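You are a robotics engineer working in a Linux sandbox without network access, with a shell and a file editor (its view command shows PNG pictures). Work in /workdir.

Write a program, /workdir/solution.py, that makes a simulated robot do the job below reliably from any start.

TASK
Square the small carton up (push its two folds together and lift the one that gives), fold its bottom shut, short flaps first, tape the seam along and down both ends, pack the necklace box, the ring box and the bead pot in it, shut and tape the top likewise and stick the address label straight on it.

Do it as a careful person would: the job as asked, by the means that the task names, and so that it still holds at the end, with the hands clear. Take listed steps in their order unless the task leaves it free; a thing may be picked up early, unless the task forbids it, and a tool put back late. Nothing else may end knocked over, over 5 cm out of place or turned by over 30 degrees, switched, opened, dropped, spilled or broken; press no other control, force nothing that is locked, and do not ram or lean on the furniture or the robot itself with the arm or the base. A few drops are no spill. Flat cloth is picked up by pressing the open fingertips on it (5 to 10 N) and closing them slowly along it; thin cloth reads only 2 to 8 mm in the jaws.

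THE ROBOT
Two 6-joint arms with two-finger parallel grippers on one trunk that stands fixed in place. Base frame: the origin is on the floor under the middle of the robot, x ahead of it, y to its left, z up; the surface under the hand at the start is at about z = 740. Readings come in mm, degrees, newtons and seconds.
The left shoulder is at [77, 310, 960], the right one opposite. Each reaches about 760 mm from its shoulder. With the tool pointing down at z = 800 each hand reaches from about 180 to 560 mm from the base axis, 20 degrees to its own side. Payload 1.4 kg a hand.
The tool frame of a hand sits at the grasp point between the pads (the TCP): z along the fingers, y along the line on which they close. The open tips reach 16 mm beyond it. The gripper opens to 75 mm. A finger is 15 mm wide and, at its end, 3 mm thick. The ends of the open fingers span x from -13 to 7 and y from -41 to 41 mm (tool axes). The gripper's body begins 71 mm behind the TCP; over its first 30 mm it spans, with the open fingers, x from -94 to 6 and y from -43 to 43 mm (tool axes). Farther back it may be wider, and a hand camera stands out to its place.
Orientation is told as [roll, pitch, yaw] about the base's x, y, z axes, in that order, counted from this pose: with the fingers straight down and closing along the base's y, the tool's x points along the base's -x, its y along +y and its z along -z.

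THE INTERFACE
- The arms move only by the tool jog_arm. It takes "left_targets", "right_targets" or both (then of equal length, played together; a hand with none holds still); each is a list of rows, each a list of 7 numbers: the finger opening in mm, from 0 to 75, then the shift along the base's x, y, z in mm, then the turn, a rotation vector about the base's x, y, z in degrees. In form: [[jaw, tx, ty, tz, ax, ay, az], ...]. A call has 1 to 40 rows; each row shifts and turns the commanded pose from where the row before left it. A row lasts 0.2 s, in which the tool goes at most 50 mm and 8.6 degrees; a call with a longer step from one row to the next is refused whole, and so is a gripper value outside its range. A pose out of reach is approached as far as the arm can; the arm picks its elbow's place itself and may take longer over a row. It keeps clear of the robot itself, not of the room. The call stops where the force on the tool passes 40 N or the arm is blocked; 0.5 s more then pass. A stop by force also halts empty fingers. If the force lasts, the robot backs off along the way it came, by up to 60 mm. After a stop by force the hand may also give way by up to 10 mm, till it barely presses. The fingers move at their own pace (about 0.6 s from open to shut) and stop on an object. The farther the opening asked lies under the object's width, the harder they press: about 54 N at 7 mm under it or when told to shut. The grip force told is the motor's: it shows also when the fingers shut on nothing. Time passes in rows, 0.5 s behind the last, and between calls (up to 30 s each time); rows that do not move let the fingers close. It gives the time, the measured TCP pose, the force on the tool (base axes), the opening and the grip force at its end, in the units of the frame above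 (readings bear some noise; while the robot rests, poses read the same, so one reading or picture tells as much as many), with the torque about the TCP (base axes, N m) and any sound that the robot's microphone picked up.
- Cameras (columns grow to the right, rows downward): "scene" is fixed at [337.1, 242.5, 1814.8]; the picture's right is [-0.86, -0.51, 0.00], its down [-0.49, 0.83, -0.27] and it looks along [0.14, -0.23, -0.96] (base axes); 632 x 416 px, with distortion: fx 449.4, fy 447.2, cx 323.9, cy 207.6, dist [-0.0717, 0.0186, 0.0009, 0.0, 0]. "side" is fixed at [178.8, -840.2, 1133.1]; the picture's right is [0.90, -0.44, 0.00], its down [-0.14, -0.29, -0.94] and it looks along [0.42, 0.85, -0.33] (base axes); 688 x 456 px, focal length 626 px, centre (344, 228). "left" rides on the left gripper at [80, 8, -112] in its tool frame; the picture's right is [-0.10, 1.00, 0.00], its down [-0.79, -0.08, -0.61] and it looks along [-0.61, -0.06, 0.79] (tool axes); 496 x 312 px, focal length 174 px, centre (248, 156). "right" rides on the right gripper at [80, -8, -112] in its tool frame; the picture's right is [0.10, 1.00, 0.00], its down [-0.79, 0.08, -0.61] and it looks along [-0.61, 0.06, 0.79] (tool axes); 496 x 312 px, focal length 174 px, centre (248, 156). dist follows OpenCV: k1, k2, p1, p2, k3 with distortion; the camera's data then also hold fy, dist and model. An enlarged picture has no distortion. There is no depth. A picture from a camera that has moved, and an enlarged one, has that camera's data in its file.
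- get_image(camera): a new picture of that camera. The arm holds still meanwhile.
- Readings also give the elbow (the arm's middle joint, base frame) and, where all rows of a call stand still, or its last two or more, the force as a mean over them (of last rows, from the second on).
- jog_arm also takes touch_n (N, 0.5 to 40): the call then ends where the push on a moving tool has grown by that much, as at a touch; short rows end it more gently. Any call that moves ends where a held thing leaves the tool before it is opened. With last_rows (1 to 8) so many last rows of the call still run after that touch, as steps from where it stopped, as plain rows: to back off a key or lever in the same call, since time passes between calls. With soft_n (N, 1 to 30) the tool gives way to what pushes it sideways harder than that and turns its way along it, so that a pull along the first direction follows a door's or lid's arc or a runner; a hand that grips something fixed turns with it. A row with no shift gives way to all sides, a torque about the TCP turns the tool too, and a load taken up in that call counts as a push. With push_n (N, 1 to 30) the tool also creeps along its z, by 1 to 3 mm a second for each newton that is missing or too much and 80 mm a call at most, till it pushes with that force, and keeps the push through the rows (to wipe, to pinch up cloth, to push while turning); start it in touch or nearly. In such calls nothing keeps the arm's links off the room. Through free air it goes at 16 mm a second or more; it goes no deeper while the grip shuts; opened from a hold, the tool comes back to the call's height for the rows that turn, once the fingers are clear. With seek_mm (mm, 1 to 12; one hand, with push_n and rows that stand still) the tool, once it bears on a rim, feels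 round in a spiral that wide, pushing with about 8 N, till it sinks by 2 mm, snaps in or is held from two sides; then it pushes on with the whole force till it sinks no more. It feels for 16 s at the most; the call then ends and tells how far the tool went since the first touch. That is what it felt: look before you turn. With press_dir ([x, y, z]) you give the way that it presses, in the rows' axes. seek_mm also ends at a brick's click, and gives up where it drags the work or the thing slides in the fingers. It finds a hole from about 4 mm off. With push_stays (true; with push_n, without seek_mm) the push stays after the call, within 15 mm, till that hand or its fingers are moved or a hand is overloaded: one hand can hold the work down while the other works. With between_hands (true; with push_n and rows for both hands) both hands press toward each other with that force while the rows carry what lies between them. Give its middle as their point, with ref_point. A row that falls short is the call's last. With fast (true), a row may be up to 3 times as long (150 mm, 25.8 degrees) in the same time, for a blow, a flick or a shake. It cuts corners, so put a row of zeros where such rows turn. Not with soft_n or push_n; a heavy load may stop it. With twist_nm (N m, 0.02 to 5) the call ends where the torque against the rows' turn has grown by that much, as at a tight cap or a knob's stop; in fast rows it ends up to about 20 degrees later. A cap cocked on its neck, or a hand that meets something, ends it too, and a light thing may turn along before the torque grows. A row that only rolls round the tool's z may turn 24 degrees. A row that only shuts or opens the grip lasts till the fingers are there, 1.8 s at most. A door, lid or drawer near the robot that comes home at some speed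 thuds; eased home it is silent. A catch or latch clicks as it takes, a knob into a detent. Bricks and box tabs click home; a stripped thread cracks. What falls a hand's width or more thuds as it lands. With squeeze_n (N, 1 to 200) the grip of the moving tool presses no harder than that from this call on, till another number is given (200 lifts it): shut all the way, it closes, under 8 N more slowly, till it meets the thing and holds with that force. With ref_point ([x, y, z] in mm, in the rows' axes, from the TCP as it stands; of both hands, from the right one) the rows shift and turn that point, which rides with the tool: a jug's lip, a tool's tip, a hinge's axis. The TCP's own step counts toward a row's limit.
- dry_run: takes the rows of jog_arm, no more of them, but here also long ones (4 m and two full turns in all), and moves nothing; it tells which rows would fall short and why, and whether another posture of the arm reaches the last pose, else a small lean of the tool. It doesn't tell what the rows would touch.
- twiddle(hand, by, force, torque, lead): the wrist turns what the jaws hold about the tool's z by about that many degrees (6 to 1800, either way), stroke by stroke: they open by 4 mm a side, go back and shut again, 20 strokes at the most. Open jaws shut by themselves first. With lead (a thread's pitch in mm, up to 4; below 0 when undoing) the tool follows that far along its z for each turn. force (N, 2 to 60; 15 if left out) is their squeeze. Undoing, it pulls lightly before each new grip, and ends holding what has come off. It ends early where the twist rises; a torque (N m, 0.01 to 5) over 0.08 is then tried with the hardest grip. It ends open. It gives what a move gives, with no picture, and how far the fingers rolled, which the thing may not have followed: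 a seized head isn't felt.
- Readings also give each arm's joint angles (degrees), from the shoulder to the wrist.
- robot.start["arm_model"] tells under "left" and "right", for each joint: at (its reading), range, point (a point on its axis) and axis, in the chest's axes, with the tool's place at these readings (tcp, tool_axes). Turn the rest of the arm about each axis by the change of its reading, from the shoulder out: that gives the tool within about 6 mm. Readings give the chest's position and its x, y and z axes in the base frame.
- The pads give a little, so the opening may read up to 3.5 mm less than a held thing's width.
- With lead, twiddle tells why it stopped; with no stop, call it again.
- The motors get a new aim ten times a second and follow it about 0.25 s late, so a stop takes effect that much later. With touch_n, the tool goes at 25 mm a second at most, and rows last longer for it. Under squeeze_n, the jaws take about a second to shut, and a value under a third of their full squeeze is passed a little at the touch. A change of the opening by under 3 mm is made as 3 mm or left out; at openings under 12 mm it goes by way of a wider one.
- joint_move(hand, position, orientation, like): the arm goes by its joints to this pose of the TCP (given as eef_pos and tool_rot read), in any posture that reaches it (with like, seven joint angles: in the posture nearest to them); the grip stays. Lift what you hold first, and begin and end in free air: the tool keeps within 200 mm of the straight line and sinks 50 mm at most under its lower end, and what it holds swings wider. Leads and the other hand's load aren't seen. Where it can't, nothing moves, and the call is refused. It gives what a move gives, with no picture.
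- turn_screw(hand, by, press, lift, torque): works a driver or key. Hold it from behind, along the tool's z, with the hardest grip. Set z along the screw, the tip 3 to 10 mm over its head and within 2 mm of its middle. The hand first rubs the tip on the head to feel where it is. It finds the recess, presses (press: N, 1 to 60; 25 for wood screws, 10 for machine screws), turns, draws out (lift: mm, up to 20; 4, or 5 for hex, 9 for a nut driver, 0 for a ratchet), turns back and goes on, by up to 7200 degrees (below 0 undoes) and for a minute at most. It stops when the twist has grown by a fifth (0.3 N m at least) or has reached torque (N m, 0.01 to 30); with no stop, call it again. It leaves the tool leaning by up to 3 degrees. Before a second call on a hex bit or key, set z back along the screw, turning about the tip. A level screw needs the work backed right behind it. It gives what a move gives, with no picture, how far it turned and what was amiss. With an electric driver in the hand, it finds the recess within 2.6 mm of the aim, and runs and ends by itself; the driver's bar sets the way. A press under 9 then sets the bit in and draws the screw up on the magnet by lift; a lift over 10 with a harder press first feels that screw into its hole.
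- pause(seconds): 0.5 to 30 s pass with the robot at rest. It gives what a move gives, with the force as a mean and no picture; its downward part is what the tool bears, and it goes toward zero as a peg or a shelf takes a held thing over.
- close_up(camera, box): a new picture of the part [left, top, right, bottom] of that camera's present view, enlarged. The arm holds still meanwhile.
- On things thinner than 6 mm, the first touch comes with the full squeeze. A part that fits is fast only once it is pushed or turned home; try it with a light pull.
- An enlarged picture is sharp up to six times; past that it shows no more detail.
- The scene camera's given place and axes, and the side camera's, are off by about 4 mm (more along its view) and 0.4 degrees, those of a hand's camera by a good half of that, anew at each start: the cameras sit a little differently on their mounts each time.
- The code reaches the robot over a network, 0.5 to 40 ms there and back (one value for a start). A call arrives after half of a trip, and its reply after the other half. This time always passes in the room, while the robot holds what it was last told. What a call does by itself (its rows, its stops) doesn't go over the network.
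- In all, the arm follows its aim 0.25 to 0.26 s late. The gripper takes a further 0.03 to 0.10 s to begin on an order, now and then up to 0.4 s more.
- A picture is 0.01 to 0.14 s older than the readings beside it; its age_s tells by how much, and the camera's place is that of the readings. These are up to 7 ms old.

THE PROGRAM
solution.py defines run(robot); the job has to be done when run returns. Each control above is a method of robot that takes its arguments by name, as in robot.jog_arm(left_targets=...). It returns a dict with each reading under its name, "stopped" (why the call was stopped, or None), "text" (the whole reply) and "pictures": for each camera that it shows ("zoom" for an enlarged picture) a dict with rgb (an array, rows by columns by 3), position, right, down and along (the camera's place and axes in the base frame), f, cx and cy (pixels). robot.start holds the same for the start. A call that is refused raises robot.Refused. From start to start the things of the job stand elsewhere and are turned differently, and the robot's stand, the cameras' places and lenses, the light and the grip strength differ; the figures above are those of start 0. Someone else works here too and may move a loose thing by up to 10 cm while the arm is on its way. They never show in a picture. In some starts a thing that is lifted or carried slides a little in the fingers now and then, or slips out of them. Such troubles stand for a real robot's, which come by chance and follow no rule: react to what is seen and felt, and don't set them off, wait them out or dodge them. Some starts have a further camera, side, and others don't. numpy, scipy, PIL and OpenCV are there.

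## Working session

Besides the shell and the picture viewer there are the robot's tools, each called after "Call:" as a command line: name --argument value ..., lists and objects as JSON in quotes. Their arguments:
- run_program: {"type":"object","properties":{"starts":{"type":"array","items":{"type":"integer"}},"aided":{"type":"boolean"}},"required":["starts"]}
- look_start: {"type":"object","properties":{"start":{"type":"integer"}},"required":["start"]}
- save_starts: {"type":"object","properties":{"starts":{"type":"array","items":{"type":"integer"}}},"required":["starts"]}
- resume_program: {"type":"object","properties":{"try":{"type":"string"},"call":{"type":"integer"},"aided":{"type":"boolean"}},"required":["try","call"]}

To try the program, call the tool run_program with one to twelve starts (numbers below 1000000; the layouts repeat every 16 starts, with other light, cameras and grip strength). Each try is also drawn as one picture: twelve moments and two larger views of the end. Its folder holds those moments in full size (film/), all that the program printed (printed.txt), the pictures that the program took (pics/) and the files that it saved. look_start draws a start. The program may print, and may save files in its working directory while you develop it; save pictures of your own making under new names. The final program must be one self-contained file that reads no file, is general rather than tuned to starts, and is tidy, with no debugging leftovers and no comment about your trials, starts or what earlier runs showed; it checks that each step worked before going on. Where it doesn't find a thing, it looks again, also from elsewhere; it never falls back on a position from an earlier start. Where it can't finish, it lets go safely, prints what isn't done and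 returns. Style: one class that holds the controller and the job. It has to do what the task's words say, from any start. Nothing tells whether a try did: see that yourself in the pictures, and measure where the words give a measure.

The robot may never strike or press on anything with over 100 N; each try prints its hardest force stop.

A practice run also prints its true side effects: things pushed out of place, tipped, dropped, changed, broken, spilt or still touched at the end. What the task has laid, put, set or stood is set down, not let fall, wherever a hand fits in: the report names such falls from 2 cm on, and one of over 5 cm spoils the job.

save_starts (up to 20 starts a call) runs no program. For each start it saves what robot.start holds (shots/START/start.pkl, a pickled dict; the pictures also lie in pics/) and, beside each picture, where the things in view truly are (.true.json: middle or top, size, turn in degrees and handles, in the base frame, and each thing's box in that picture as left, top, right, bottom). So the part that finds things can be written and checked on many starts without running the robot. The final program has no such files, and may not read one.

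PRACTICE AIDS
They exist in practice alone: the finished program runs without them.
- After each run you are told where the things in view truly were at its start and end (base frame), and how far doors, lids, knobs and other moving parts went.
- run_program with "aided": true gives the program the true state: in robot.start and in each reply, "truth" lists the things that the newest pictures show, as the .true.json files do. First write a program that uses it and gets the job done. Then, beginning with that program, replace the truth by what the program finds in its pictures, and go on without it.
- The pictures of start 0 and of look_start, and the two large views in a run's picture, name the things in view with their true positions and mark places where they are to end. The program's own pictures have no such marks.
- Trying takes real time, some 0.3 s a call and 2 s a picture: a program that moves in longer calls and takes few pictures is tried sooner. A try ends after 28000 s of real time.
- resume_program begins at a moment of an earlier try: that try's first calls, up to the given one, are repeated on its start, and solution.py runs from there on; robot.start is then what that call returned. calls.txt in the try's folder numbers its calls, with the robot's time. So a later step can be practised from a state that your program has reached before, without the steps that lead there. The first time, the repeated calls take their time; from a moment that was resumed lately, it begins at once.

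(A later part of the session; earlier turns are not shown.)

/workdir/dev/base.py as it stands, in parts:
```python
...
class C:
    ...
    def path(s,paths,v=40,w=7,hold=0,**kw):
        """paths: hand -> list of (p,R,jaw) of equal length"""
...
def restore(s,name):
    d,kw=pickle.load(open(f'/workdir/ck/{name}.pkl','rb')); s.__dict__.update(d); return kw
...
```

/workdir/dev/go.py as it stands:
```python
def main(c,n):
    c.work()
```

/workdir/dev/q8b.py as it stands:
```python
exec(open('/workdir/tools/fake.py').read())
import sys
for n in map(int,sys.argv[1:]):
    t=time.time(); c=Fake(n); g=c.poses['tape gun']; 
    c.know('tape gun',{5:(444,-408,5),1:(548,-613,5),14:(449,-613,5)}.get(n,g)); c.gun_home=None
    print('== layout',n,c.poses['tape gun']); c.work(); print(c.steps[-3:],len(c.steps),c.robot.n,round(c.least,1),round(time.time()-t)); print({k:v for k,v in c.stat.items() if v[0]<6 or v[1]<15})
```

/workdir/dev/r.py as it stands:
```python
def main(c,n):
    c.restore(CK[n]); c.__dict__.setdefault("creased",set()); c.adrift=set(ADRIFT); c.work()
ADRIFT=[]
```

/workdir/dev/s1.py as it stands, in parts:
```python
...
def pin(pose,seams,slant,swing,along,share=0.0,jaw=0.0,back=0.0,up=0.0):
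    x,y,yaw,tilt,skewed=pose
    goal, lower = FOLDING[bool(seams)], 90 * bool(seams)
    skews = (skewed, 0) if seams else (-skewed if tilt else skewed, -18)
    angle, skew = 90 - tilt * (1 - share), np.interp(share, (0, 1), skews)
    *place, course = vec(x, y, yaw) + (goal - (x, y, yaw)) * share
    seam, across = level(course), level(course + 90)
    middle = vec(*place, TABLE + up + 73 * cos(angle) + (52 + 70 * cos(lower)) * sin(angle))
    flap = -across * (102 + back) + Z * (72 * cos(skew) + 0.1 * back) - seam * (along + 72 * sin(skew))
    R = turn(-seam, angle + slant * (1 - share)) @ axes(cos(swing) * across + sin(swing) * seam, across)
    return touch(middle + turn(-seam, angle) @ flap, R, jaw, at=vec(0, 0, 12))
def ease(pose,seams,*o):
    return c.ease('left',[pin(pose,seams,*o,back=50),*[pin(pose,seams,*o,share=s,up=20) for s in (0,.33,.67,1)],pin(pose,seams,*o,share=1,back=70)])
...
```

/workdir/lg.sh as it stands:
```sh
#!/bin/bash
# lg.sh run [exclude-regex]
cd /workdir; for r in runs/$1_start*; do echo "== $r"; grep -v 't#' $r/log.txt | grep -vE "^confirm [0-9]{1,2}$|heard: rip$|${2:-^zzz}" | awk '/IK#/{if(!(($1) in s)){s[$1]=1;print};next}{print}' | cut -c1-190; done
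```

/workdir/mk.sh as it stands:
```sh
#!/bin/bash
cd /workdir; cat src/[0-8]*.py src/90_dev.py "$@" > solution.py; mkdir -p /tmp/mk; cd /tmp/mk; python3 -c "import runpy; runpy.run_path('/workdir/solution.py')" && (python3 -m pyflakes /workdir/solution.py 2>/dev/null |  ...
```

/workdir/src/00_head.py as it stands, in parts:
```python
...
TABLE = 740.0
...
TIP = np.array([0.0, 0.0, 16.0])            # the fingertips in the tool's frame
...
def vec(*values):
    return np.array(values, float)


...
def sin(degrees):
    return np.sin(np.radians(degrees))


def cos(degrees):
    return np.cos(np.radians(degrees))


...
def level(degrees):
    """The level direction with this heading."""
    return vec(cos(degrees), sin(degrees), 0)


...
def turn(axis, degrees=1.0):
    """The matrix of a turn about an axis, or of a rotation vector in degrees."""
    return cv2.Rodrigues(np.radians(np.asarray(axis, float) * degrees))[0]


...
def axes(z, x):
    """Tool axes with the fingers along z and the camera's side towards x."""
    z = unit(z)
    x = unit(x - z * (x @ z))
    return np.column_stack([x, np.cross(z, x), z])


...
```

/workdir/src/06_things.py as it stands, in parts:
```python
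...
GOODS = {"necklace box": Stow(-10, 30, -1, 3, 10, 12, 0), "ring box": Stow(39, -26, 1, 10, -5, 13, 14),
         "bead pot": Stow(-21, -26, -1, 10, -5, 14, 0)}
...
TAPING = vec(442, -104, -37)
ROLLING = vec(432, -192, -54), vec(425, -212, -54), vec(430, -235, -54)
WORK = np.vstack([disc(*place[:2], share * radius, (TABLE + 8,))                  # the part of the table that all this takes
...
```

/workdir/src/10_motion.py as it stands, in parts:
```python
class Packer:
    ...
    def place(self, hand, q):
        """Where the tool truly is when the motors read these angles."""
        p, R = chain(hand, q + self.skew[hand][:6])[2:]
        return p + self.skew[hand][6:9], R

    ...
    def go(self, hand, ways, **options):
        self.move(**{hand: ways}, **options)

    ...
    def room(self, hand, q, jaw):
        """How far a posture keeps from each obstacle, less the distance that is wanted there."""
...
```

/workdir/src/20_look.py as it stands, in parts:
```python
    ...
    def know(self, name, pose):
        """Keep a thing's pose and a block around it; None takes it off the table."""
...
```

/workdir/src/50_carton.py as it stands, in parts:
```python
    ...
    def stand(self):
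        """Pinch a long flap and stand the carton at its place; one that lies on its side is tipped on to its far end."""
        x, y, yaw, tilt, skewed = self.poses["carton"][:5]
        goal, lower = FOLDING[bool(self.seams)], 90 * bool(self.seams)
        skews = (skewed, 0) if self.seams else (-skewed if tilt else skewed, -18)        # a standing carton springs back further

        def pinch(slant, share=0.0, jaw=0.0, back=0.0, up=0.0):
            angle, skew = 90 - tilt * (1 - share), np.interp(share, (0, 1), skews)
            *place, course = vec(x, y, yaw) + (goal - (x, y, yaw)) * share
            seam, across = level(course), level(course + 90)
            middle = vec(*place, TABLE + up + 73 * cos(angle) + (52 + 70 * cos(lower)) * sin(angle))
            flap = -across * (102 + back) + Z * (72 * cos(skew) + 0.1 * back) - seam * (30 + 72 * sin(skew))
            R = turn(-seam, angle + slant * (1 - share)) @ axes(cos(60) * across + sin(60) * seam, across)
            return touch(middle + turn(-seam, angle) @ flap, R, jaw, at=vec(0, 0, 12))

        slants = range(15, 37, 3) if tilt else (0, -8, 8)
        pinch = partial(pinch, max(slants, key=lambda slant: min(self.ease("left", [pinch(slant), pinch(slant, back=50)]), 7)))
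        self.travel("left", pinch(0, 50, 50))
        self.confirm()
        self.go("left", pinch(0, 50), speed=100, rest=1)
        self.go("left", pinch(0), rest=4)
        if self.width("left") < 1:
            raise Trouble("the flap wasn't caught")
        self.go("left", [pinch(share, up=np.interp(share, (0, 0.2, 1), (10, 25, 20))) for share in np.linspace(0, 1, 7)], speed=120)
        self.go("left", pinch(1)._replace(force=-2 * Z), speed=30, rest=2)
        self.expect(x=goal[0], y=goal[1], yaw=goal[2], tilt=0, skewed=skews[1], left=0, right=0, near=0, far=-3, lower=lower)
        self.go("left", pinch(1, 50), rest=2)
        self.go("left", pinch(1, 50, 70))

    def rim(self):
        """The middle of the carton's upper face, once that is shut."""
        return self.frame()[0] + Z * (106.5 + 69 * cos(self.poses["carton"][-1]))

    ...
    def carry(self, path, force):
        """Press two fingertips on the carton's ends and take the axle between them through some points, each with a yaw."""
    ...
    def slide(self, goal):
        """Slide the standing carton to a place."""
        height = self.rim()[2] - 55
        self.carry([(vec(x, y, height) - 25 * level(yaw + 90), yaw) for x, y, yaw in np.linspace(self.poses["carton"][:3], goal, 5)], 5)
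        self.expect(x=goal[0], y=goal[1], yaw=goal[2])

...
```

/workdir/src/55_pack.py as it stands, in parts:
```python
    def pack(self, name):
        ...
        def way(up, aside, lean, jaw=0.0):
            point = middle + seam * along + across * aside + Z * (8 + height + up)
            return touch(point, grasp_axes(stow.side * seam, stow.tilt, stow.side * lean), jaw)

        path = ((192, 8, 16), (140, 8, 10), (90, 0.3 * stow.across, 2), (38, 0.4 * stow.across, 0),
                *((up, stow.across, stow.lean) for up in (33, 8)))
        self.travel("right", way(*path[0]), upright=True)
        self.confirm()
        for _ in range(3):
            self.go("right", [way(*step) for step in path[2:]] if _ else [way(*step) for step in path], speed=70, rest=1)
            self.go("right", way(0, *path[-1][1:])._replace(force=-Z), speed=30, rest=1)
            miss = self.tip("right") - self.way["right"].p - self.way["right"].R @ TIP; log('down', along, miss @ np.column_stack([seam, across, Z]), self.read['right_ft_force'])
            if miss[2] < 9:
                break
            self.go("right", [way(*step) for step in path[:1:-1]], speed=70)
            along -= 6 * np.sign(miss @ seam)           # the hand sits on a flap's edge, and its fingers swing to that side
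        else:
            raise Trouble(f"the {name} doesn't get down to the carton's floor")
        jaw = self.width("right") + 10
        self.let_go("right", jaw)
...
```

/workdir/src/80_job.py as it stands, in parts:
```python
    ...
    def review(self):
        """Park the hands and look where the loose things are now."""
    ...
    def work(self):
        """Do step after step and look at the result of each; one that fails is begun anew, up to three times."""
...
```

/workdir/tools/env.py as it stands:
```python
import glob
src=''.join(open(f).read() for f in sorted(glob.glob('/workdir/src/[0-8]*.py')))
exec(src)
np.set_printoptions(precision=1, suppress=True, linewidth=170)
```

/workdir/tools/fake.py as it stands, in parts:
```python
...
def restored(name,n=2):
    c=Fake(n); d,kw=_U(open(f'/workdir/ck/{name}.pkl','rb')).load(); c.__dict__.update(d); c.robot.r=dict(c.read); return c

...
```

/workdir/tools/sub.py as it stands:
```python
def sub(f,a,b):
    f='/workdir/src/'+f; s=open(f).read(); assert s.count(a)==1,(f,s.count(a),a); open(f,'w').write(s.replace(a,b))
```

```bash
cd /workdir; ls runs/132_start78; grep -c . runs/132_start78/calls.txt; for f in runs/132_start*/log.txt; do echo $f $(grep -c TROUBLE $f) $(grep -c 'confirm [0-9]\{3,\}' $f); grep -E "TROUBLE|confirm [0-9]{3,}" $f | cut -c1-150 | head -5; done
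```

```text
calls.txt
film
film.png
log.txt
pics
printed.txt
solution.py
v111.pkl
v117.pkl
v123.pkl
v129.pkl
v135.pkl
136
runs/132_start49/log.txt 0 0
runs/132_start55/log.txt 0 3
confirm 136
confirm 153
confirm 152
runs/132_start58/log.txt 0 1
confirm 115
runs/132_start60/log.txt 0 2
confirm 257
confirm 170
runs/132_start68/log.txt 1 0
TROUBLE #404 an arm was stopped (stopped in row 4 (right hand): the held thing left the tool; the commanded pose is now the measured one) ['pack:1457'
runs/132_start69/log.txt 0 0
runs/132_start70/log.txt 0 0
runs/132_start72/log.txt 0 0
runs/132_start75/log.txt 0 0
runs/132_start77/log.txt 0 0
runs/132_start78/log.txt 4 0
TROUBLE #112 the left arm can't reach its goal ['stand:1295', 'travel:629']
TROUBLE #118 the left arm can't reach its goal ['stand:1295', 'travel:629']
TROUBLE #124 the left arm can't reach its goal ['stand:1295', 'travel:629']
TROUBLE #130 the left arm can't reach its goal ['stand:1295', 'travel:629']
runs/132_start79/log.txt 4 0
TROUBLE #166 the goods can't be put aside ['square_up:1172', 'make_room:1157', 'clear_away:1069']
TROUBLE #280 the goods can't be put aside ['square_up:1172', 'make_room:1157', 'clear_away:1069']
TROUBLE #404 the goods can't be put aside ['square_up:1172', 'make_room:1157', 'clear_away:1069']
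TROUBLE #526 the goods can't be put aside ['square_up:1172', 'make_room:1157', 'clear_away:1069']
```

```bash
cd /workdir; cat > dev/s2.py <<'EOF'
__name__='x'
exec(open('/workdir/dev/s1.py').read())
for pose,seams in (((441,-206,-69,90,8),0),((425,-140,-70,90,8),0),((425,-140,-84,90,8),0),((470,-170,-54,90,0),1),((440,-170,-54,90,0),1)):
    print(pose)
    for sw in (50,60,66,72,78):
        print(' swing',sw,[[round(ease(pose,seams,sl,sw,al)) for sl in (15,25,36,45)] for al in (-20,0,30)])
EOF
python3 dev/s2.py; grep -h -B1 "stand the carton with its top up" runs/132*/log.txt | grep m# | cut -c1-70;  grep -h -B1 "stand the carton with its bottom up" runs/132*/log.txt | grep m# | cut -c1-70
```

```text
(441, -206, -69, 90, 8)
 swing 50 [[-6, -6, -6, -6], [-6, -6, -6, -6], [-4, -3, 3, 5]]
 swing 60 [[0, 6, 5, 6], [0, 3, 2, 5], [0, -1, 0, 4]]
 swing 66 [[-1, 6, 8, 7], [-1, 6, 5, 5], [-1, 2, 1, 1]]
 swing 72 [[-3, 3, 9, 10], [-3, 3, 8, 7], [-3, 3, 3, 3]]
 swing 78 [[-5, -1, 4, 8], [-5, -1, 4, 8], [-6, -1, 4, 5]]
(425, -140, -70, 90, 8)
 swing 50 [[-6, -6, -6, -6], [-6, -6, -6, -6], [-9, -3, -1, 2]]
 swing 60 [[0, 0, 0, 4], [-2, -3, -1, 3], [-6, -6, -1, 0]]
 swing 66 [[-1, 3, 1, 1], [-1, 0, -1, 1], [-2, -4, -3, 1]]
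 swing 72 [[-3, 2, 4, 3], [-4, 2, 2, 1], [-4, -1, -3, -2]]
 swing 78 [[-6, -1, 4, 6], [-6, -1, 4, 3], [-6, -1, 1, -1]]
(425, -140, -84, 90, 8)
 swing 50 [[-6, -6, -6, -6], [-6, -6, -6, -6], [-5, -3, 1, 3]]
 swing 60 [[0, 2, 1, 4], [0, 1, 0, 4], [-1, 0, -1, 4]]
 swing 66 [[-2, 5, 4, 4], [-2, 4, 3, 3], [-2, 3, 2, 2]]
 swing 72 [[-4, 2, 7, 7], [-4, 2, 7, 6], [-4, 2, 6, 5]]
 swing 78 [[-3, -1, 4, 8], [-3, -1, 4, 8], [-9, -2, 4, 8]]
(470, -170, -54, 90, 0)
 swing 50 [[-6, -6, -6, -6], [4, 5, 5, 5], [2, 6, 6, 10]]
 swing 60 [[1, 10, 14, 14], [1, 10, 14, 15], [1, 8, 7, 8]]
 swing 66 [[-1, 7, 14, 20], [-1, 7, 14, 16], [-1, 6, 9, 9]]
 swing 72 [[-3, 3, 10, 15], [-3, 3, 10, 15], [-3, 3, 9, 10]]
 swing 78 [[-2, 0, 5, 9], [-5, 0, 5, 9], [-5, -1, 5, 9]]
(440, -170, -54, 90, 0)
 swing 50 [[-6, -6, -6, -6], [2, 1, 3, 5], [-5, -3, -2, 0]]
 swing 60 [[1, 8, 7, 8], [0, 3, 2, 5], [-3, -4, 0, 4]]
 swing 66 [[-1, 7, 9, 8], [-1, 5, 4, 4], [-1, -2, -3, 1]]
 swing 72 [[-3, 3, 10, 10], [-3, 3, 6, 5], [-3, 0, -1, -2]]
 swing 78 [[-5, 0, 5, 9], [-5, 0, 5, 7], [-5, -1, 1, 0]]
   m#285 0.02 [ 477 -157  -51   90   -3   90   90   90   90    0]  wal
   m#303 0.02 [ 481 -161  -57   90   -3   90   90   90   90    0]  wal
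   m#264 0.02 [ 478 -156  -50   90   -2   90   90   90   90    0]  wal
   m#253 0.02 [ 474 -154  -51   90   -1   90   90   90   90    0]  wal
   m#296 0.03 [ 477 -166  -53   90   -6   90   90   90   90    0]  wal
   m#286 0.01 [ 492 -162  -55   90   -3   90   90   90   90    0]  wal
   m#283 0.02 [ 474 -162  -51   90    1   90   90   90   90    0]  wal
   m#260 0.04 [ 484 -163  -52   90   -6   90   90   90   90    0]  wal
   m#288 0.02 [ 467 -181  -50   90   -2   90   90   90   90    0]  wal
   m#303 0.02 [ 477 -153  -48   90   -3   90   90   90   90    0]  wal
   m#107 0.02 [ 500 -182  -68   90    8    0    0    0    0    0]  wal
   m#103 0.02 [ 484 -131  -70   90    7    0    0    0    0    0]  wal
   m#84 0.02 [ 470 -139  -73   90    8    0    0    0    0    0]  wall
   m#126 0.02 [ 476 -145  -73   90    8    0    0    0    0    0]  wal
   m#84 0.01 [ 474 -149  -72   90    9    0    0    0    0    0]  wall
   m#125 0.01 [ 456 -132  -69   90    9    0    0    0    0    0]  wal
   m#104 0.03 [ 483 -174  -74   90    8    0    0    0    0    0]  wal
   m#111 0.02 [ 441 -206  -69   90    8    0    0    0    0    0]  wal
   m#117 0.02 [ 441 -206  -69   90    8    0    0    0    0    0]  wal
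   m#123 0.02 [ 441 -206  -69   90    8    0    0    0    0    0]  wal
   m#129 0.02 [ 441 -206  -69   90    8    0    0    0    0    0]  wal
   m#135 0.02 [ 441 -206  -69   90    8    0    0    0    0    0]  wal
```

```bash
cd /workdir; python3 - <<'EOF'
exec(open('/workdir/tools/sub.py').read())
sub('50_carton.py','''        def pinch(slant, share=0.0, jaw=0.0, back=0.0, up=0.0):
''','''        def pinch(slant, swing, along, share=0.0, jaw=0.0, back=0.0, up=0.0):
''')
sub('50_carton.py','''seam * (30 + 72 * sin(skew))
            R = turn(-seam, angle + slant * (1 - share)) @ axes(cos(60) * across + sin(60) * seam, across)''','''seam * (along + 72 * sin(skew))
            R = turn(-seam, angle + slant * (1 - share)) @ axes(cos(swing) * across + sin(swing) * seam, across)''')
sub('50_carton.py','''        slants = range(15, 37, 3) if tilt else (0, -8, 8)
        pinch = partial(pinch, max(slants, key=lambda slant: min(self.ease("left", [pinch(slant), pinch(slant, back=50)]), 7)))
''','''        def room(grip):
            return min(self.ease("left", [pinch(*grip), pinch(*grip, back=50), pinch(*grip, 0.35, up=25)]), 6)

        grip = max(((slant, swing, along) for along, swing in product((30, 0), (60, 66))
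                    for slant in (range(15, 43, 3) if tilt else (0, -8, 8))), key=room); log('pinch', grip, room(grip))
        if room(grip) < 2:
            return self.slide(LYING if tilt else goal)
        pinch = partial(pinch, *grip)
''')
sub('50_carton.py','''        """Slide the standing carton to a place."""
        height = self.rim()[2] - 55
        self.carry([(vec(x, y, height) - 25 * level(yaw + 90), yaw) for''','''        """Slide the carton to a place."""
        height, forward = (TABLE + 65, 0) if self.poses["carton"][3] else (self.rim()[2] - 55, -25)
        self.carry([(vec(x, y, height) + forward * level(yaw + 90), yaw) for''')
sub('06_things.py','''ROLLING = vec(432''','''LYING = vec(480, -160, -65)        # where it is best stood up from
ROLLING = vec(432''')
sub('55_pack.py','''        for _ in range(3):
            self.go("right", [way(*step) for step in path[2:]] if _ else [way(*step) for step in path], speed=70, rest=1)
''','''        self.go("right", way(*path[1]), speed=70)
        for _ in range(3):
            self.go("right", [way(*step) for step in path[2:]], speed=70, rest=1)
''')
sub('55_pack.py','''self.way["right"].R @ TIP; log('down', along, miss @ np.column_stack([seam, across, Z]), self.read['right_ft_force'])''','''self.way["right"].R @ TIP; log('down', along, miss @ np.column_stack([seam, across, Z]))''')
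EOF
cat > dev/s3.py <<'EOF'
exec(open('/workdir/tools/fake.py').read())
log=print
for pose in ((441,-206,-69,90,8),(400,-140,-70,90,8),(370,-60,-83,90,8),(329,-16,-83,90,8),(400,-250,-50,90,8),(400,-120,-50,0,0),(560,-100,-40,90,0)):
    c=restored('132_78_112',14); c.robot.thick=2
    c.know('carton',(*pose,0,0,0,0,0))
    for g in GOODS: c.know(g,None)
    try:
        c.stand(); print(pose,'->',c.poses['carton'][:4].round(),c.least, c.stat)
    except Trouble as e: print(pose,e)
EOF
./mk.sh dev/go.py; python3 dev/s3.py 2>&1 | cut -c1-200
```

```text
built
pinch (27, 66, 0) 5.403347550681701
(441, -206, -69, 90, 8) -> [ 465. -175.  -54.    0.] 5.403347550681701 {'standl': [5, 99, '', 24, 4, array([0., 1., 1., 2., 0., 0.])]}
pinch (42, 60, 0) -1.2777693710259428
(400, -140, -70, 90, 8) -> [ 480. -160.  -65.   90.] 15.577288397356519 {'carryl': [28, 7, 'label', 26, 6, array([1., 0., 1., 4., 0., 1.])], 'carryr': [16, 99, '', 24, 6, array([2., 0., 1., 3., 3., 1.
pinch (42, 60, 0) -1.55605993334284
(370, -60, -83, 90, 8) -> [ 480. -160.  -65.   90.] 15.577288397356519 {'carryl': [23, 19, 'label', 25, 5, array([1., 0., 1., 3., 2., 1.])], 'carryr': [16, 99, '', 24, 6, array([2., 0., 1., 3., 3., 1.
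pinch (42, 60, 0) -7.6390244315896325
(329, -16, -83, 90, 8) -> [ 480. -160.  -65.   90.] 13.725558540586917 {'carryl': [16, 10, 'label', 27, 5, array([1., 0., 1., 4., 2., 1.])], 'carryr': [14, 99, '', 24, 6, array([2., 0., 1., 3., 3., 1.
pinch (42, 66, 0) 0.03920293759369997
(400, -250, -50, 90, 8) -> [ 480. -160.  -65.   90.] 11.855981727557207 {'carryl': [16, 4, 'label', 32, 6, array([1., 1., 1., 4., 2., 1.])], 'carryr': [16, 89, 'tape gun', 29, 7, array([2., 0., 1., 5.
pinch (0, 60, 30) 6
(400, -120, -50, 0, 0) -> [ 465. -175.  -54.    0.] 20.25478026260761 {'standl': [20, 99, '', 22, 4, array([0., 1., 1., 2., 0., 0.])]}
pinch (15, 60, 30) 6
(560, -100, -40, 90, 0) -> [ 465. -175.  -54.    0.] 12.856398904407829 {'standl': [19, 99, '', 22, 4, array([0., 1., 1., 2., 0., 0.])]}
```

```bash
cd /workdir; cat > dev/a.py <<'EOF'
CK={'78':'132_78_112'}
STOP[0]='left flap'
EOF
./mk.sh dev/r.py dev/a.py
```

```text
built
```

Call:
resume_program --try "132_start78" --call 112 --aided true

```text
start 78: the program ran to its end; ended at 264 s after 21 calls; force stops 0; side effects: none; picture: runs/135_start78/film.png
truly, at the start (base frame, mm): small carton middle [424.0, -192.0, 742.0], turned -79.0 degrees; necklace box middle [420.0, 10.0, 753.0], turned -94.0 degrees; small carton inside top [380.0, -200.0, 813.0], turned -79.0 degrees; ring box middle [277.0, -38.0, 758.0], turned -146.0 degrees; bead pot middle [398.0, 134.0, 767.0], turned 72.0 degrees; address label middle [538.0, 30.0, 815.0], turned -90.0 degrees; small carton left bottom flap middle [337.0, -178.0, 748.0], turned to 0.0 degrees (shut 90.0, open 0.0); small carton front bottom flap middle [339.0, -208.0, 742.0], turned to 0.0 degrees (shut 90.0, open 0.0); small carton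 left wall middle [418.0, -162.0, 748.0], turned to 2.0 degrees (shut 90.0, open 0.0); small carton back bottom flap middle [365.0, -345.0, 751.0], turned to 0.0 degrees (shut 90.0, open 0.0); small carton back wall middle [450.0, -329.0, 751.0], turned to 178.0 degrees (shut 90.0, open 0.0); small carton right bottom flap middle [375.0, -374.0, 744.0], turned to -0.0 degrees (shut 90.0, open 0.0); small carton left top flap middle [499.0, -147.0, 748.0], turned to 0.0 degrees (shut 90.0, open 0.0); small carton right wall middle [456.0, -359.0, 744.0], turned to 2.0 degrees (shut 90.0, open 0.0); small carton front top flap middle [509.0, -176.0, 742.0], turned to 0.0 degrees (shut 90.0, open 0.0); small carton back top flap middle [535.0, -313.0, 751.0], turned to 0.0 degrees (shut 90.0, open 0.0)
truly, at the end (base frame, mm): small carton middle [407.0, -217.0, 861.0], turned -51.0 degrees; necklace box middle [452.0, 207.0, 753.0], turned -50.0 degrees; small carton inside top [463.0, -173.0, 906.0], turned -51.0 degrees; ring box middle [295.0, 110.0, 758.0], turned -151.0 degrees; bead pot middle [398.0, 134.0, 767.0], turned 72.0 degrees; address label middle [538.0, 30.0, 815.0], turned -90.0 degrees; red tape gun middle [450.0, -613.0, 769.0], turned 20.0 degrees; small carton front bottom flap middle [407.0, -217.0, 948.0], turned to 1.1 degrees (shut 90.0, open 0.0); small carton right bottom flap middle [509.0, -228.0, 922.0], turned to 67.7 degrees (shut 90.0, open 0.0); small carton front top flap middle [407.0, -217.0, 775.0], turned to 1.0 degrees (shut 90.0, open 0.0); small carton right wall middle [528.0, -255.0, 861.0], turned to 87.2 degrees (shut 90.0, open 0.0)
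truly, parts that move: small carton left bottom flap turns from 90 (shut) to 0 (open) degrees: 0 at the start, 0 to 0 on the way, -0 at the end; small carton front bottom flap turns from 90 (shut) to 0 (open) degrees: 0 at the start, 0 to 1.3 on the way, 1.1 at the end; small carton left wall turns from 90 (shut) to 0 (open) degrees: 2 at the start, 2 to 135 on the way, 87.2 at the end; small carton back bottom flap turns from 90 (shut) to 0 (open) degrees: 0 at the start, -21.7 to 0.4 on the way, -4.9 at the end; small carton back wall turns from 90 (shut) to 0 (open) degrees: 178 at the start, 45 to 178 on the way, 92.8 at the end; small carton right bottom flap turns from 90 (shut) to 0 (open) degrees: -0 at the start, -0 to 124.9 on the way, 67.7 at the end; small carton left top flap turns from 90 (shut) to 0 (open) degrees: 0 at the start, 0 to 0 on the way, 0 at the end; small carton right wall turns from 90 (shut) to 0 (open) degrees: 2 at the start, 2 to 135 on the way, 87.2 at the end
```

```bash
cd /workdir; ./lg.sh 135; cat > dev/x.py <<'EOF'
def main(c,n):
    c.restore('132_78_112'); c.adrift=set()
    c.slide(vec(400,-150,-70)); c.review(); STOP[0]='fold'; c.work()
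EOF
./mk.sh dev/x.py
```

```text
== runs/135_start78
STEP #112 202s stand the carton with its bottom up
pinch (27, 66, 0) 5.42
   m#122 0.11 [ 470 -167  -54    0  -23    0    0    0   -3    0]  wall 67.7 bot 0 0 1 -5 top 0 0 2 0
STEP #123 230s fold the bottom's right flap
   m#132 0.11 [ 474 -183  -51    0   -3    0   70    0   -3    0]  wall 87.2 bot 0 68 1 -5 top 0 0 1 0
STEP #133 263s fold the bottom's left flap
END cpu 4.5
built
```

Call:
resume_program --try "132_start78" --call 112 --aided true

```text
start 78: the program ran to its end; ended at 294 s after 33 calls; force stops 0; side effects: none; picture: runs/136_start78/film.png
truly, at the start (base frame, mm): small carton middle [424.0, -192.0, 742.0], turned -79.0 degrees; necklace box middle [420.0, 10.0, 753.0], turned -94.0 degrees; small carton inside top [380.0, -200.0, 813.0], turned -79.0 degrees; ring box middle [277.0, -38.0, 758.0], turned -146.0 degrees; bead pot middle [398.0, 134.0, 767.0], turned 72.0 degrees; address label middle [538.0, 30.0, 815.0], turned -90.0 degrees; small carton left bottom flap middle [337.0, -178.0, 748.0], turned to 0.0 degrees (shut 90.0, open 0.0); small carton front bottom flap middle [339.0, -208.0, 742.0], turned to 0.0 degrees (shut 90.0, open 0.0); small carton left wall middle [418.0, -162.0, 748.0], turned to 2.0 degrees (shut 90.0, open 0.0); small carton back bottom flap middle [365.0, -345.0, 751.0], turned to 0.0 degrees (shut 90.0, open 0.0); small carton back wall middle [450.0, -329.0, 751.0], turned to 178.0 degrees (shut 90.0, open 0.0); small carton right bottom flap middle [375.0, -374.0, 744.0], turned to -0.0 degrees (shut 90.0, open 0.0); small carton left top flap middle [499.0, -147.0, 748.0], turned to 0.0 degrees (shut 90.0, open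 0.0); small carton right wall middle [456.0, -359.0, 744.0], turned to 2.0 degrees (shut 90.0, open 0.0); small carton front top flap middle [509.0, -176.0, 742.0], turned to 0.0 degrees (shut 90.0, open 0.0); small carton back top flap middle [535.0, -313.0, 751.0], turned to 0.0 degrees (shut 90.0, open 0.0)
truly, at the end (base frame, mm): small carton middle [390.0, -172.0, 861.0], turned -54.0 degrees; necklace box middle [452.0, 207.0, 753.0], turned -50.0 degrees; small carton inside top [448.0, -130.0, 906.0], turned -54.0 degrees; ring box middle [295.0, 110.0, 758.0], turned -151.0 degrees; bead pot middle [398.0, 134.0, 767.0], turned 72.0 degrees; address label middle [538.0, 30.0, 815.0], turned -90.0 degrees; red tape gun middle [450.0, -613.0, 769.0], turned 20.0 degrees; small carton front bottom flap middle [391.0, -172.0, 948.0], turned to 1.1 degrees (shut 90.0, open 0.0); small carton right bottom flap middle [520.0, -242.0, 944.0], turned to -0.0 degrees (shut 90.0, open 0.0); small carton right wall middle [520.0, -242.0, 861.0], turned to 63.2 degrees (shut 90.0, open 0.0)
truly, parts that move: small carton left bottom flap turns from 90 (shut) to 0 (open) degrees: 0 at the start, 0 to 0 on the way, 0 at the end; small carton front bottom flap turns from 90 (shut) to 0 (open) degrees: 0 at the start, 0 to 1.2 on the way, 1.1 at the end; small carton left wall turns from 90 (shut) to 0 (open) degrees: 2 at the start, 2 to 79.2 on the way, 63.2 at the end; small carton back bottom flap turns from 90 (shut) to 0 (open) degrees: 0 at the start, -19.7 to 0.6 on the way, -4.1 at the end; small carton back wall turns from 90 (shut) to 0 (open) degrees: 178 at the start, 100.8 to 178 on the way, 116.8 at the end; small carton right bottom flap turns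 from 90 (shut) to 0 (open) degrees: -0 at the start, -0 to -0 on the way, -0 at the end; small carton left top flap turns from 90 (shut) to 0 (open) degrees: 0 at the start, -0.3 to 0 on the way, -0.3 at the end; small carton right wall turns from 90 (shut) to 0 (open) degrees: 2 at the start, 2 to 79.2 on the way, 63.2 at the end
```

```bash
cd /workdir; ./lg.sh 136
```

```text
== runs/136_start78
   m#122 0.02 [ 403 -154  -70   90   16    0    0    0    0    0]  wall 69.6 bot 0 0 1 0 top 0 0 0 0
STEP #123 234s stand the carton with its bottom up
pinch (42, 60, 0) -2.07
   m#133 0.02 [ 464 -164  -60   90   23    0    0    0    0    0]  wall 61.7 bot 0 0 1 0 top 0 0 1 0
STEP #134 266s stand the carton with its bottom up
pinch (27, 60, 30) 6
   m#144 0.11 [ 470 -168  -54    0  -28    0    0    0   -3    0]  wall 63.2 bot 0 0 1 -4 top 0 1 3 0
STEP #145 292s fold the bottom's right flap
END cpu 11.79
```

```bash
cd /workdir; python3 - <<'EOF'
s=open('tools/fake.py').read()
print('tip' in s)
EOF
./mk.sh dev/go.py; (python3 dev/q8b.py 1 & python3 dev/q8b.py 14; wait) 2>&1 | cut -c1-400
```

```text
True
built
== layout 1 [ 548. -613.    5.]
The carton is packed, taped and labelled.
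['tape the top', 'stick the label on', 'put the tape gun back'] 24 423 3.9 67
{}
== layout 14 [ 449. -613.    5.]
The carton is packed, taped and labelled.
['slide the carton to where it can tape the top', 'tape the top', 'stick the label on'] 23 412 4.5 69
{'pickl': [21, 13, 'label', 0, 0, array([0., 0., 0., 0., 0., 0.])], 'square_upl': [41, 10, 'label', 83, 16, array([ 4.,  2.,  3., 12.,  6.,  3.])], 'bend_overl': [40, 11, 'label', 28, 5, array([1., 2., 0., 3., 1., 1.])], 'carryTl': [15, 6, 'label', 43, 9, array([0., 1., 2., 5., 3., 1.])], 'bendTl': [7, 3, 'label', 79, 14, array([0., 3., 2., 9., 1., 1.])]}
```

Call:
run_program --starts '[79,80,81,82,83,84,85,86,87,88,89,90]'

```text
start 79: the program ran to its end; ended at 289 s after 173 calls; force stops 0; side effects: none; picture: runs/137_start79/film.png
truly, at the start (base frame, mm): small carton middle [413.0, -93.0, 742.0], turned -92.0 degrees; necklace box middle [471.0, 102.0, 753.0], turned -90.0 degrees; small carton inside top [369.0, -91.0, 813.0], turned -92.0 degrees; ring box middle [585.0, 39.0, 758.0], turned 108.0 degrees; bead pot middle [316.0, 65.0, 767.0], turned 53.0 degrees; address label middle [586.0, 186.0, 815.0], turned -79.0 degrees; small carton back bottom flap middle [322.0, -229.0, 751.0], turned to 0.0 degrees (shut 90.0, open 0.0); small carton front bottom flap middle [327.0, -90.0, 742.0], turned to 0.0 degrees (shut 90.0, open 0.0); small carton left bottom flap middle [332.0, -60.0, 748.0], turned to 0.0 degrees (shut 90.0, open 0.0); small carton right bottom flap middle [325.0, -260.0, 744.0], turned to -0.0 degrees (shut 90.0, open 0.0); small carton back wall middle [409.0, -232.0, 751.0], turned to 178.0 degrees (shut 90.0, open 0.0); small carton left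 wall middle [414.0, -62.0, 748.0], turned to 2.0 degrees (shut 90.0, open 0.0); small carton right wall middle [408.0, -263.0, 744.0], turned to 2.0 degrees (shut 90.0, open 0.0); small carton back top flap middle [495.0, -235.0, 751.0], turned to 0.0 degrees (shut 90.0, open 0.0); small carton front top flap middle [500.0, -96.0, 742.0], turned to 0.0 degrees (shut 90.0, open 0.0); small carton left top flap middle [497.0, -65.0, 748.0], turned to 0.0 degrees (shut 90.0, open 0.0)
truly, at the end (base frame, mm): small carton middle [413.0, -93.0, 742.0], turned -92.0 degrees; necklace box middle [471.0, 102.0, 753.0], turned -90.0 degrees; small carton inside top [369.0, -91.0, 813.0], turned -92.0 degrees; ring box middle [585.0, 39.0, 758.0], turned 108.0 degrees; bead pot middle [316.0, 65.0, 767.0], turned 53.0 degrees; address label middle [586.0, 186.0, 815.0], turned -79.0 degrees; red tape gun middle [500.0, -562.0, 769.0], turned 25.0 degrees; small carton right bottom flap middle [325.0, -260.0, 744.0], turned to -0.0 degrees (shut 90.0, open 0.0); small carton back bottom flap middle [322.0, -229.0, 751.0], turned to 0.0 degrees (shut 90.0, open 0.0); small carton right wall middle [408.0, -263.0, 744.0], turned to 2.0 degrees (shut 90.0, open 0.0); small carton back wall middle [409.0, -232.0, 751.0], turned to 178.0 degrees (shut 90.0, open 0.0)
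truly, parts that move: small carton back bottom flap turns from 90 (shut) to 0 (open) degrees: 0 at the start, 0 to 0 on the way, 0 at the end; small carton front bottom flap turns from 90 (shut) to 0 (open) degrees: 0 at the start, 0 to 0 on the way, 0 at the end; small carton left bottom flap turns from 90 (shut) to 0 (open) degrees: 0 at the start, 0 to 0 on the way, 0 at the end; small carton right bottom flap turns from 90 (shut) to 0 (open) degrees: -0 at the start, -0 to -0 on the way, -0 at the end; small carton back wall turns from 90 (shut) to 0 (open) degrees: 178 at the start, 178 to 178 on the way, 178 at the end; small carton left wall turns from 90 (shut) to 0 (open) degrees: 2 at the start, 2 to 2 on the way, 2 at the end; small carton right wall turns from 90 (shut) to 0 (open) degrees: 2 at the start, 2 to 2 on the way, 2 at the end; small carton back top flap turns from 90 (shut) to 0 (open) degrees: 0 at the start, 0 to 0 on the way, 0 at the end
trouble: the bead pot can't be gripped
trouble: the bead pot can't be gripped
trouble: the bead pot can't be gripped
trouble: the bead pot can't be gripped
Not done: square the carton up, and all that follows it.

start 80: the program ran to its end; ended at 113 s after 65 calls; force stops 0; side effects: none; picture: runs/137_start80/film.png
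truly, at the start (base frame, mm): small carton middle [552.0, -164.0, 742.0], turned -96.0 degrees; necklace box middle [378.0, 56.0, 753.0], turned 81.0 degrees; small carton inside top [508.0, -159.0, 813.0], turned -96.0 degrees; ring box middle [292.0, 49.0, 758.0], turned 53.0 degrees; bead pot middle [315.0, 266.0, 767.0], turned 86.0 degrees; address label middle [554.0, 98.0, 815.0], turned -69.0 degrees; small carton left bottom flap middle [473.0, -125.0, 748.0], turned to 0.0 degrees (shut 90.0, open 0.0); small carton front bottom flap middle [466.0, -155.0, 742.0], turned to 0.0 degrees (shut 90.0, open 0.0); small carton back bottom flap middle [451.0, -294.0, 751.0], turned to 0.0 degrees (shut 90.0, open 0.0); small carton right bottom flap middle [452.0, -324.0, 744.0], turned to -0.0 degrees (shut 90.0, open 0.0); label feeder middle [589.0, 111.0, 777.0], turned -69.0 degrees; small carton left wall middle [555.0, -134.0, 748.0], turned to 2.0 degrees (shut 90.0, open 0.0); small carton back wall middle [537.0, -303.0, 751.0], turned to 178.0 degrees (shut 90.0, open 0.0); small carton left top flap middle [637.0, -143.0, 748.0], turned to 0.0 degrees (shut 90.0, open 0.0); small carton front top flap middle [638.0, -174.0, 742.0], turned to 0.0 degrees (shut 90.0, open 0.0); small carton back top flap middle [623.0, -313.0, 751.0], turned to 0.0 degrees (shut 90.0, open 0.0)
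truly, at the end (base frame, mm): small carton middle [552.0, -164.0, 742.0], turned -96.0 degrees; necklace box middle [378.0, 56.0, 753.0], turned 81.0 degrees; small carton inside top [508.0, -159.0, 813.0], turned -96.0 degrees; ring box middle [292.0, 49.0, 758.0], turned 53.0 degrees; bead pot middle [315.0, 266.0, 767.0], turned 86.0 degrees; address label middle [554.0, 98.0, 815.0], turned -69.0 degrees; red tape gun middle [449.0, -513.0, 769.0], turned 5.0 degrees; small carton right bottom flap middle [452.0, -324.0, 744.0], turned to -0.0 degrees (shut 90.0, open 0.0); small carton back bottom flap middle [451.0, -294.0, 751.0], turned to 0.0 degrees (shut 90.0, open 0.0)
truly, parts that move: small carton left bottom flap turns from 90 (shut) to 0 (open) degrees: 0 at the start, 0 to 0 on the way, 0 at the end; small carton front bottom flap turns from 90 (shut) to 0 (open) degrees: 0 at the start, 0 to 0 on the way, 0 at the end; small carton back bottom flap turns from 90 (shut) to 0 (open) degrees: 0 at the start, 0 to 0 on the way, 0 at the end; small carton right bottom flap turns from 90 (shut) to 0 (open) degrees: -0 at the start, -0 to -0 on the way, -0 at the end; small carton left wall turns from 90 (shut) to 0 (open) degrees: 2 at the start, 2 to 2 on the way, 2 at the end; small carton back wall turns from 90 (shut) to 0 (open) degrees: 178 at the start, 178 to 178 on the way, 178 at the end; small carton left top flap turns from 90 (shut) to 0 (open) degrees: 0 at the start, 0 to 0 on the way, 0 at the end; small carton front top flap turns from 90 (shut) to 0 (open) degrees: 0 at the start, 0 to 0 on the way, 0 at the end
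trouble: the tape gun is out of reach
trouble: the tape gun is out of reach
trouble: the tape gun is out of reach
trouble: the tape gun is out of reach
Not done: lay the tape gun ready, and all that follows it.

start 81: the program ran to its end; ended at 1389 s after 640 calls; force stops 0; side effects: none; picture: runs/137_start81/film.png
truly, at the start (base frame, mm): small carton middle [483.0, -184.0, 742.0], turned -76.0 degrees; necklace box middle [617.0, 108.0, 753.0], turned 135.0 degrees; small carton inside top [440.0, -195.0, 813.0], turned -76.0 degrees; ring box middle [410.0, -26.0, 758.0], turned -113.0 degrees; bead pot middle [414.0, 57.0, 767.0], turned -9.0 degrees; address label middle [680.0, -91.0, 815.0], turned -58.0 degrees; small carton left bottom flap middle [396.0, -175.0, 748.0], turned to 0.0 degrees (shut 90.0, open 0.0); small carton front bottom flap middle [399.0, -205.0, 742.0], turned to 0.0 degrees (shut 90.0, open 0.0); small carton back bottom flap middle [434.0, -341.0, 751.0], turned to 0.0 degrees (shut 90.0, open 0.0); small carton left wall middle [476.0, -155.0, 748.0], turned to 2.0 degrees (shut 90.0, open 0.0); small carton right bottom flap middle [445.0, -369.0, 744.0], turned to -0.0 degrees (shut 90.0, open 0.0); small carton back wall middle [517.0, -319.0, 751.0], turned to 178.0 degrees (shut 90.0, open 0.0); small carton right wall middle [525.0, -349.0, 744.0], turned to 2.0 degrees (shut 90.0, open 0.0); small carton left top flap middle [556.0, -134.0, 748.0], turned to 0.0 degrees (shut 90.0, open 0.0); small carton front top flap middle [567.0, -163.0, 742.0], turned to 0.0 degrees (shut 90.0, open 0.0); small carton back top flap middle [601.0, -298.0, 751.0], turned to 0.0 degrees (shut 90.0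, open 0.0)
truly, at the end (base frame, mm): small carton middle [473.0, -44.0, 792.0], turned -34.0 degrees; necklace box middle [450.0, -72.0, 760.0], turned -31.0 degrees; small carton inside top [432.0, -103.0, 748.0], turned -34.0 degrees; ring box middle [452.0, -142.0, 765.0], turned -124.0 degrees; bead pot middle [409.0, -116.0, 773.0], turned 17.0 degrees; address label middle [459.0, -76.0, 845.0], turned -124.0 degrees; red tape gun middle [551.0, -612.0, 769.0], turned 6.0 degrees
truly, parts that move: small carton left bottom flap turns from 90 (shut) to 0 (open) degrees: 0 at the start, 0 to 138.3 on the way, 89.7 at the end; small carton front bottom flap turns from 90 (shut) to 0 (open) degrees: 0 at the start, -0.3 to 90.3 on the way, 90 at the end; small carton back bottom flap turns from 90 (shut) to 0 (open) degrees: 0 at the start, -21.4 to 90.3 on the way, 90 at the end; small carton left wall turns from 90 (shut) to 0 (open) degrees: 2 at the start, 2 to 135 on the way, 89.4 at the end; small carton right bottom flap turns from 90 (shut) to 0 (open) degrees: -0 at the start, -0 to 124 on the way, 89.7 at the end; small carton back wall turns from 90 (shut) to 0 (open) degrees: 178 at the start, 45 to 178 on the way, 90.6 at the end; small carton right wall turns from 90 (shut) to 0 (open) degrees: 2 at the start, 2 to 135 on the way, 89.4 at the end; small carton left top flap turns from 90 (shut) to 0 (open) degrees: 0 at the start, -1.5 to 132.9 on the way, 90 at the end
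The carton is packed, taped and labelled.

start 82: the program ran to its end; ended at 681 s after 350 calls; force stops 0; side effects: none; picture: runs/137_start82/film.png
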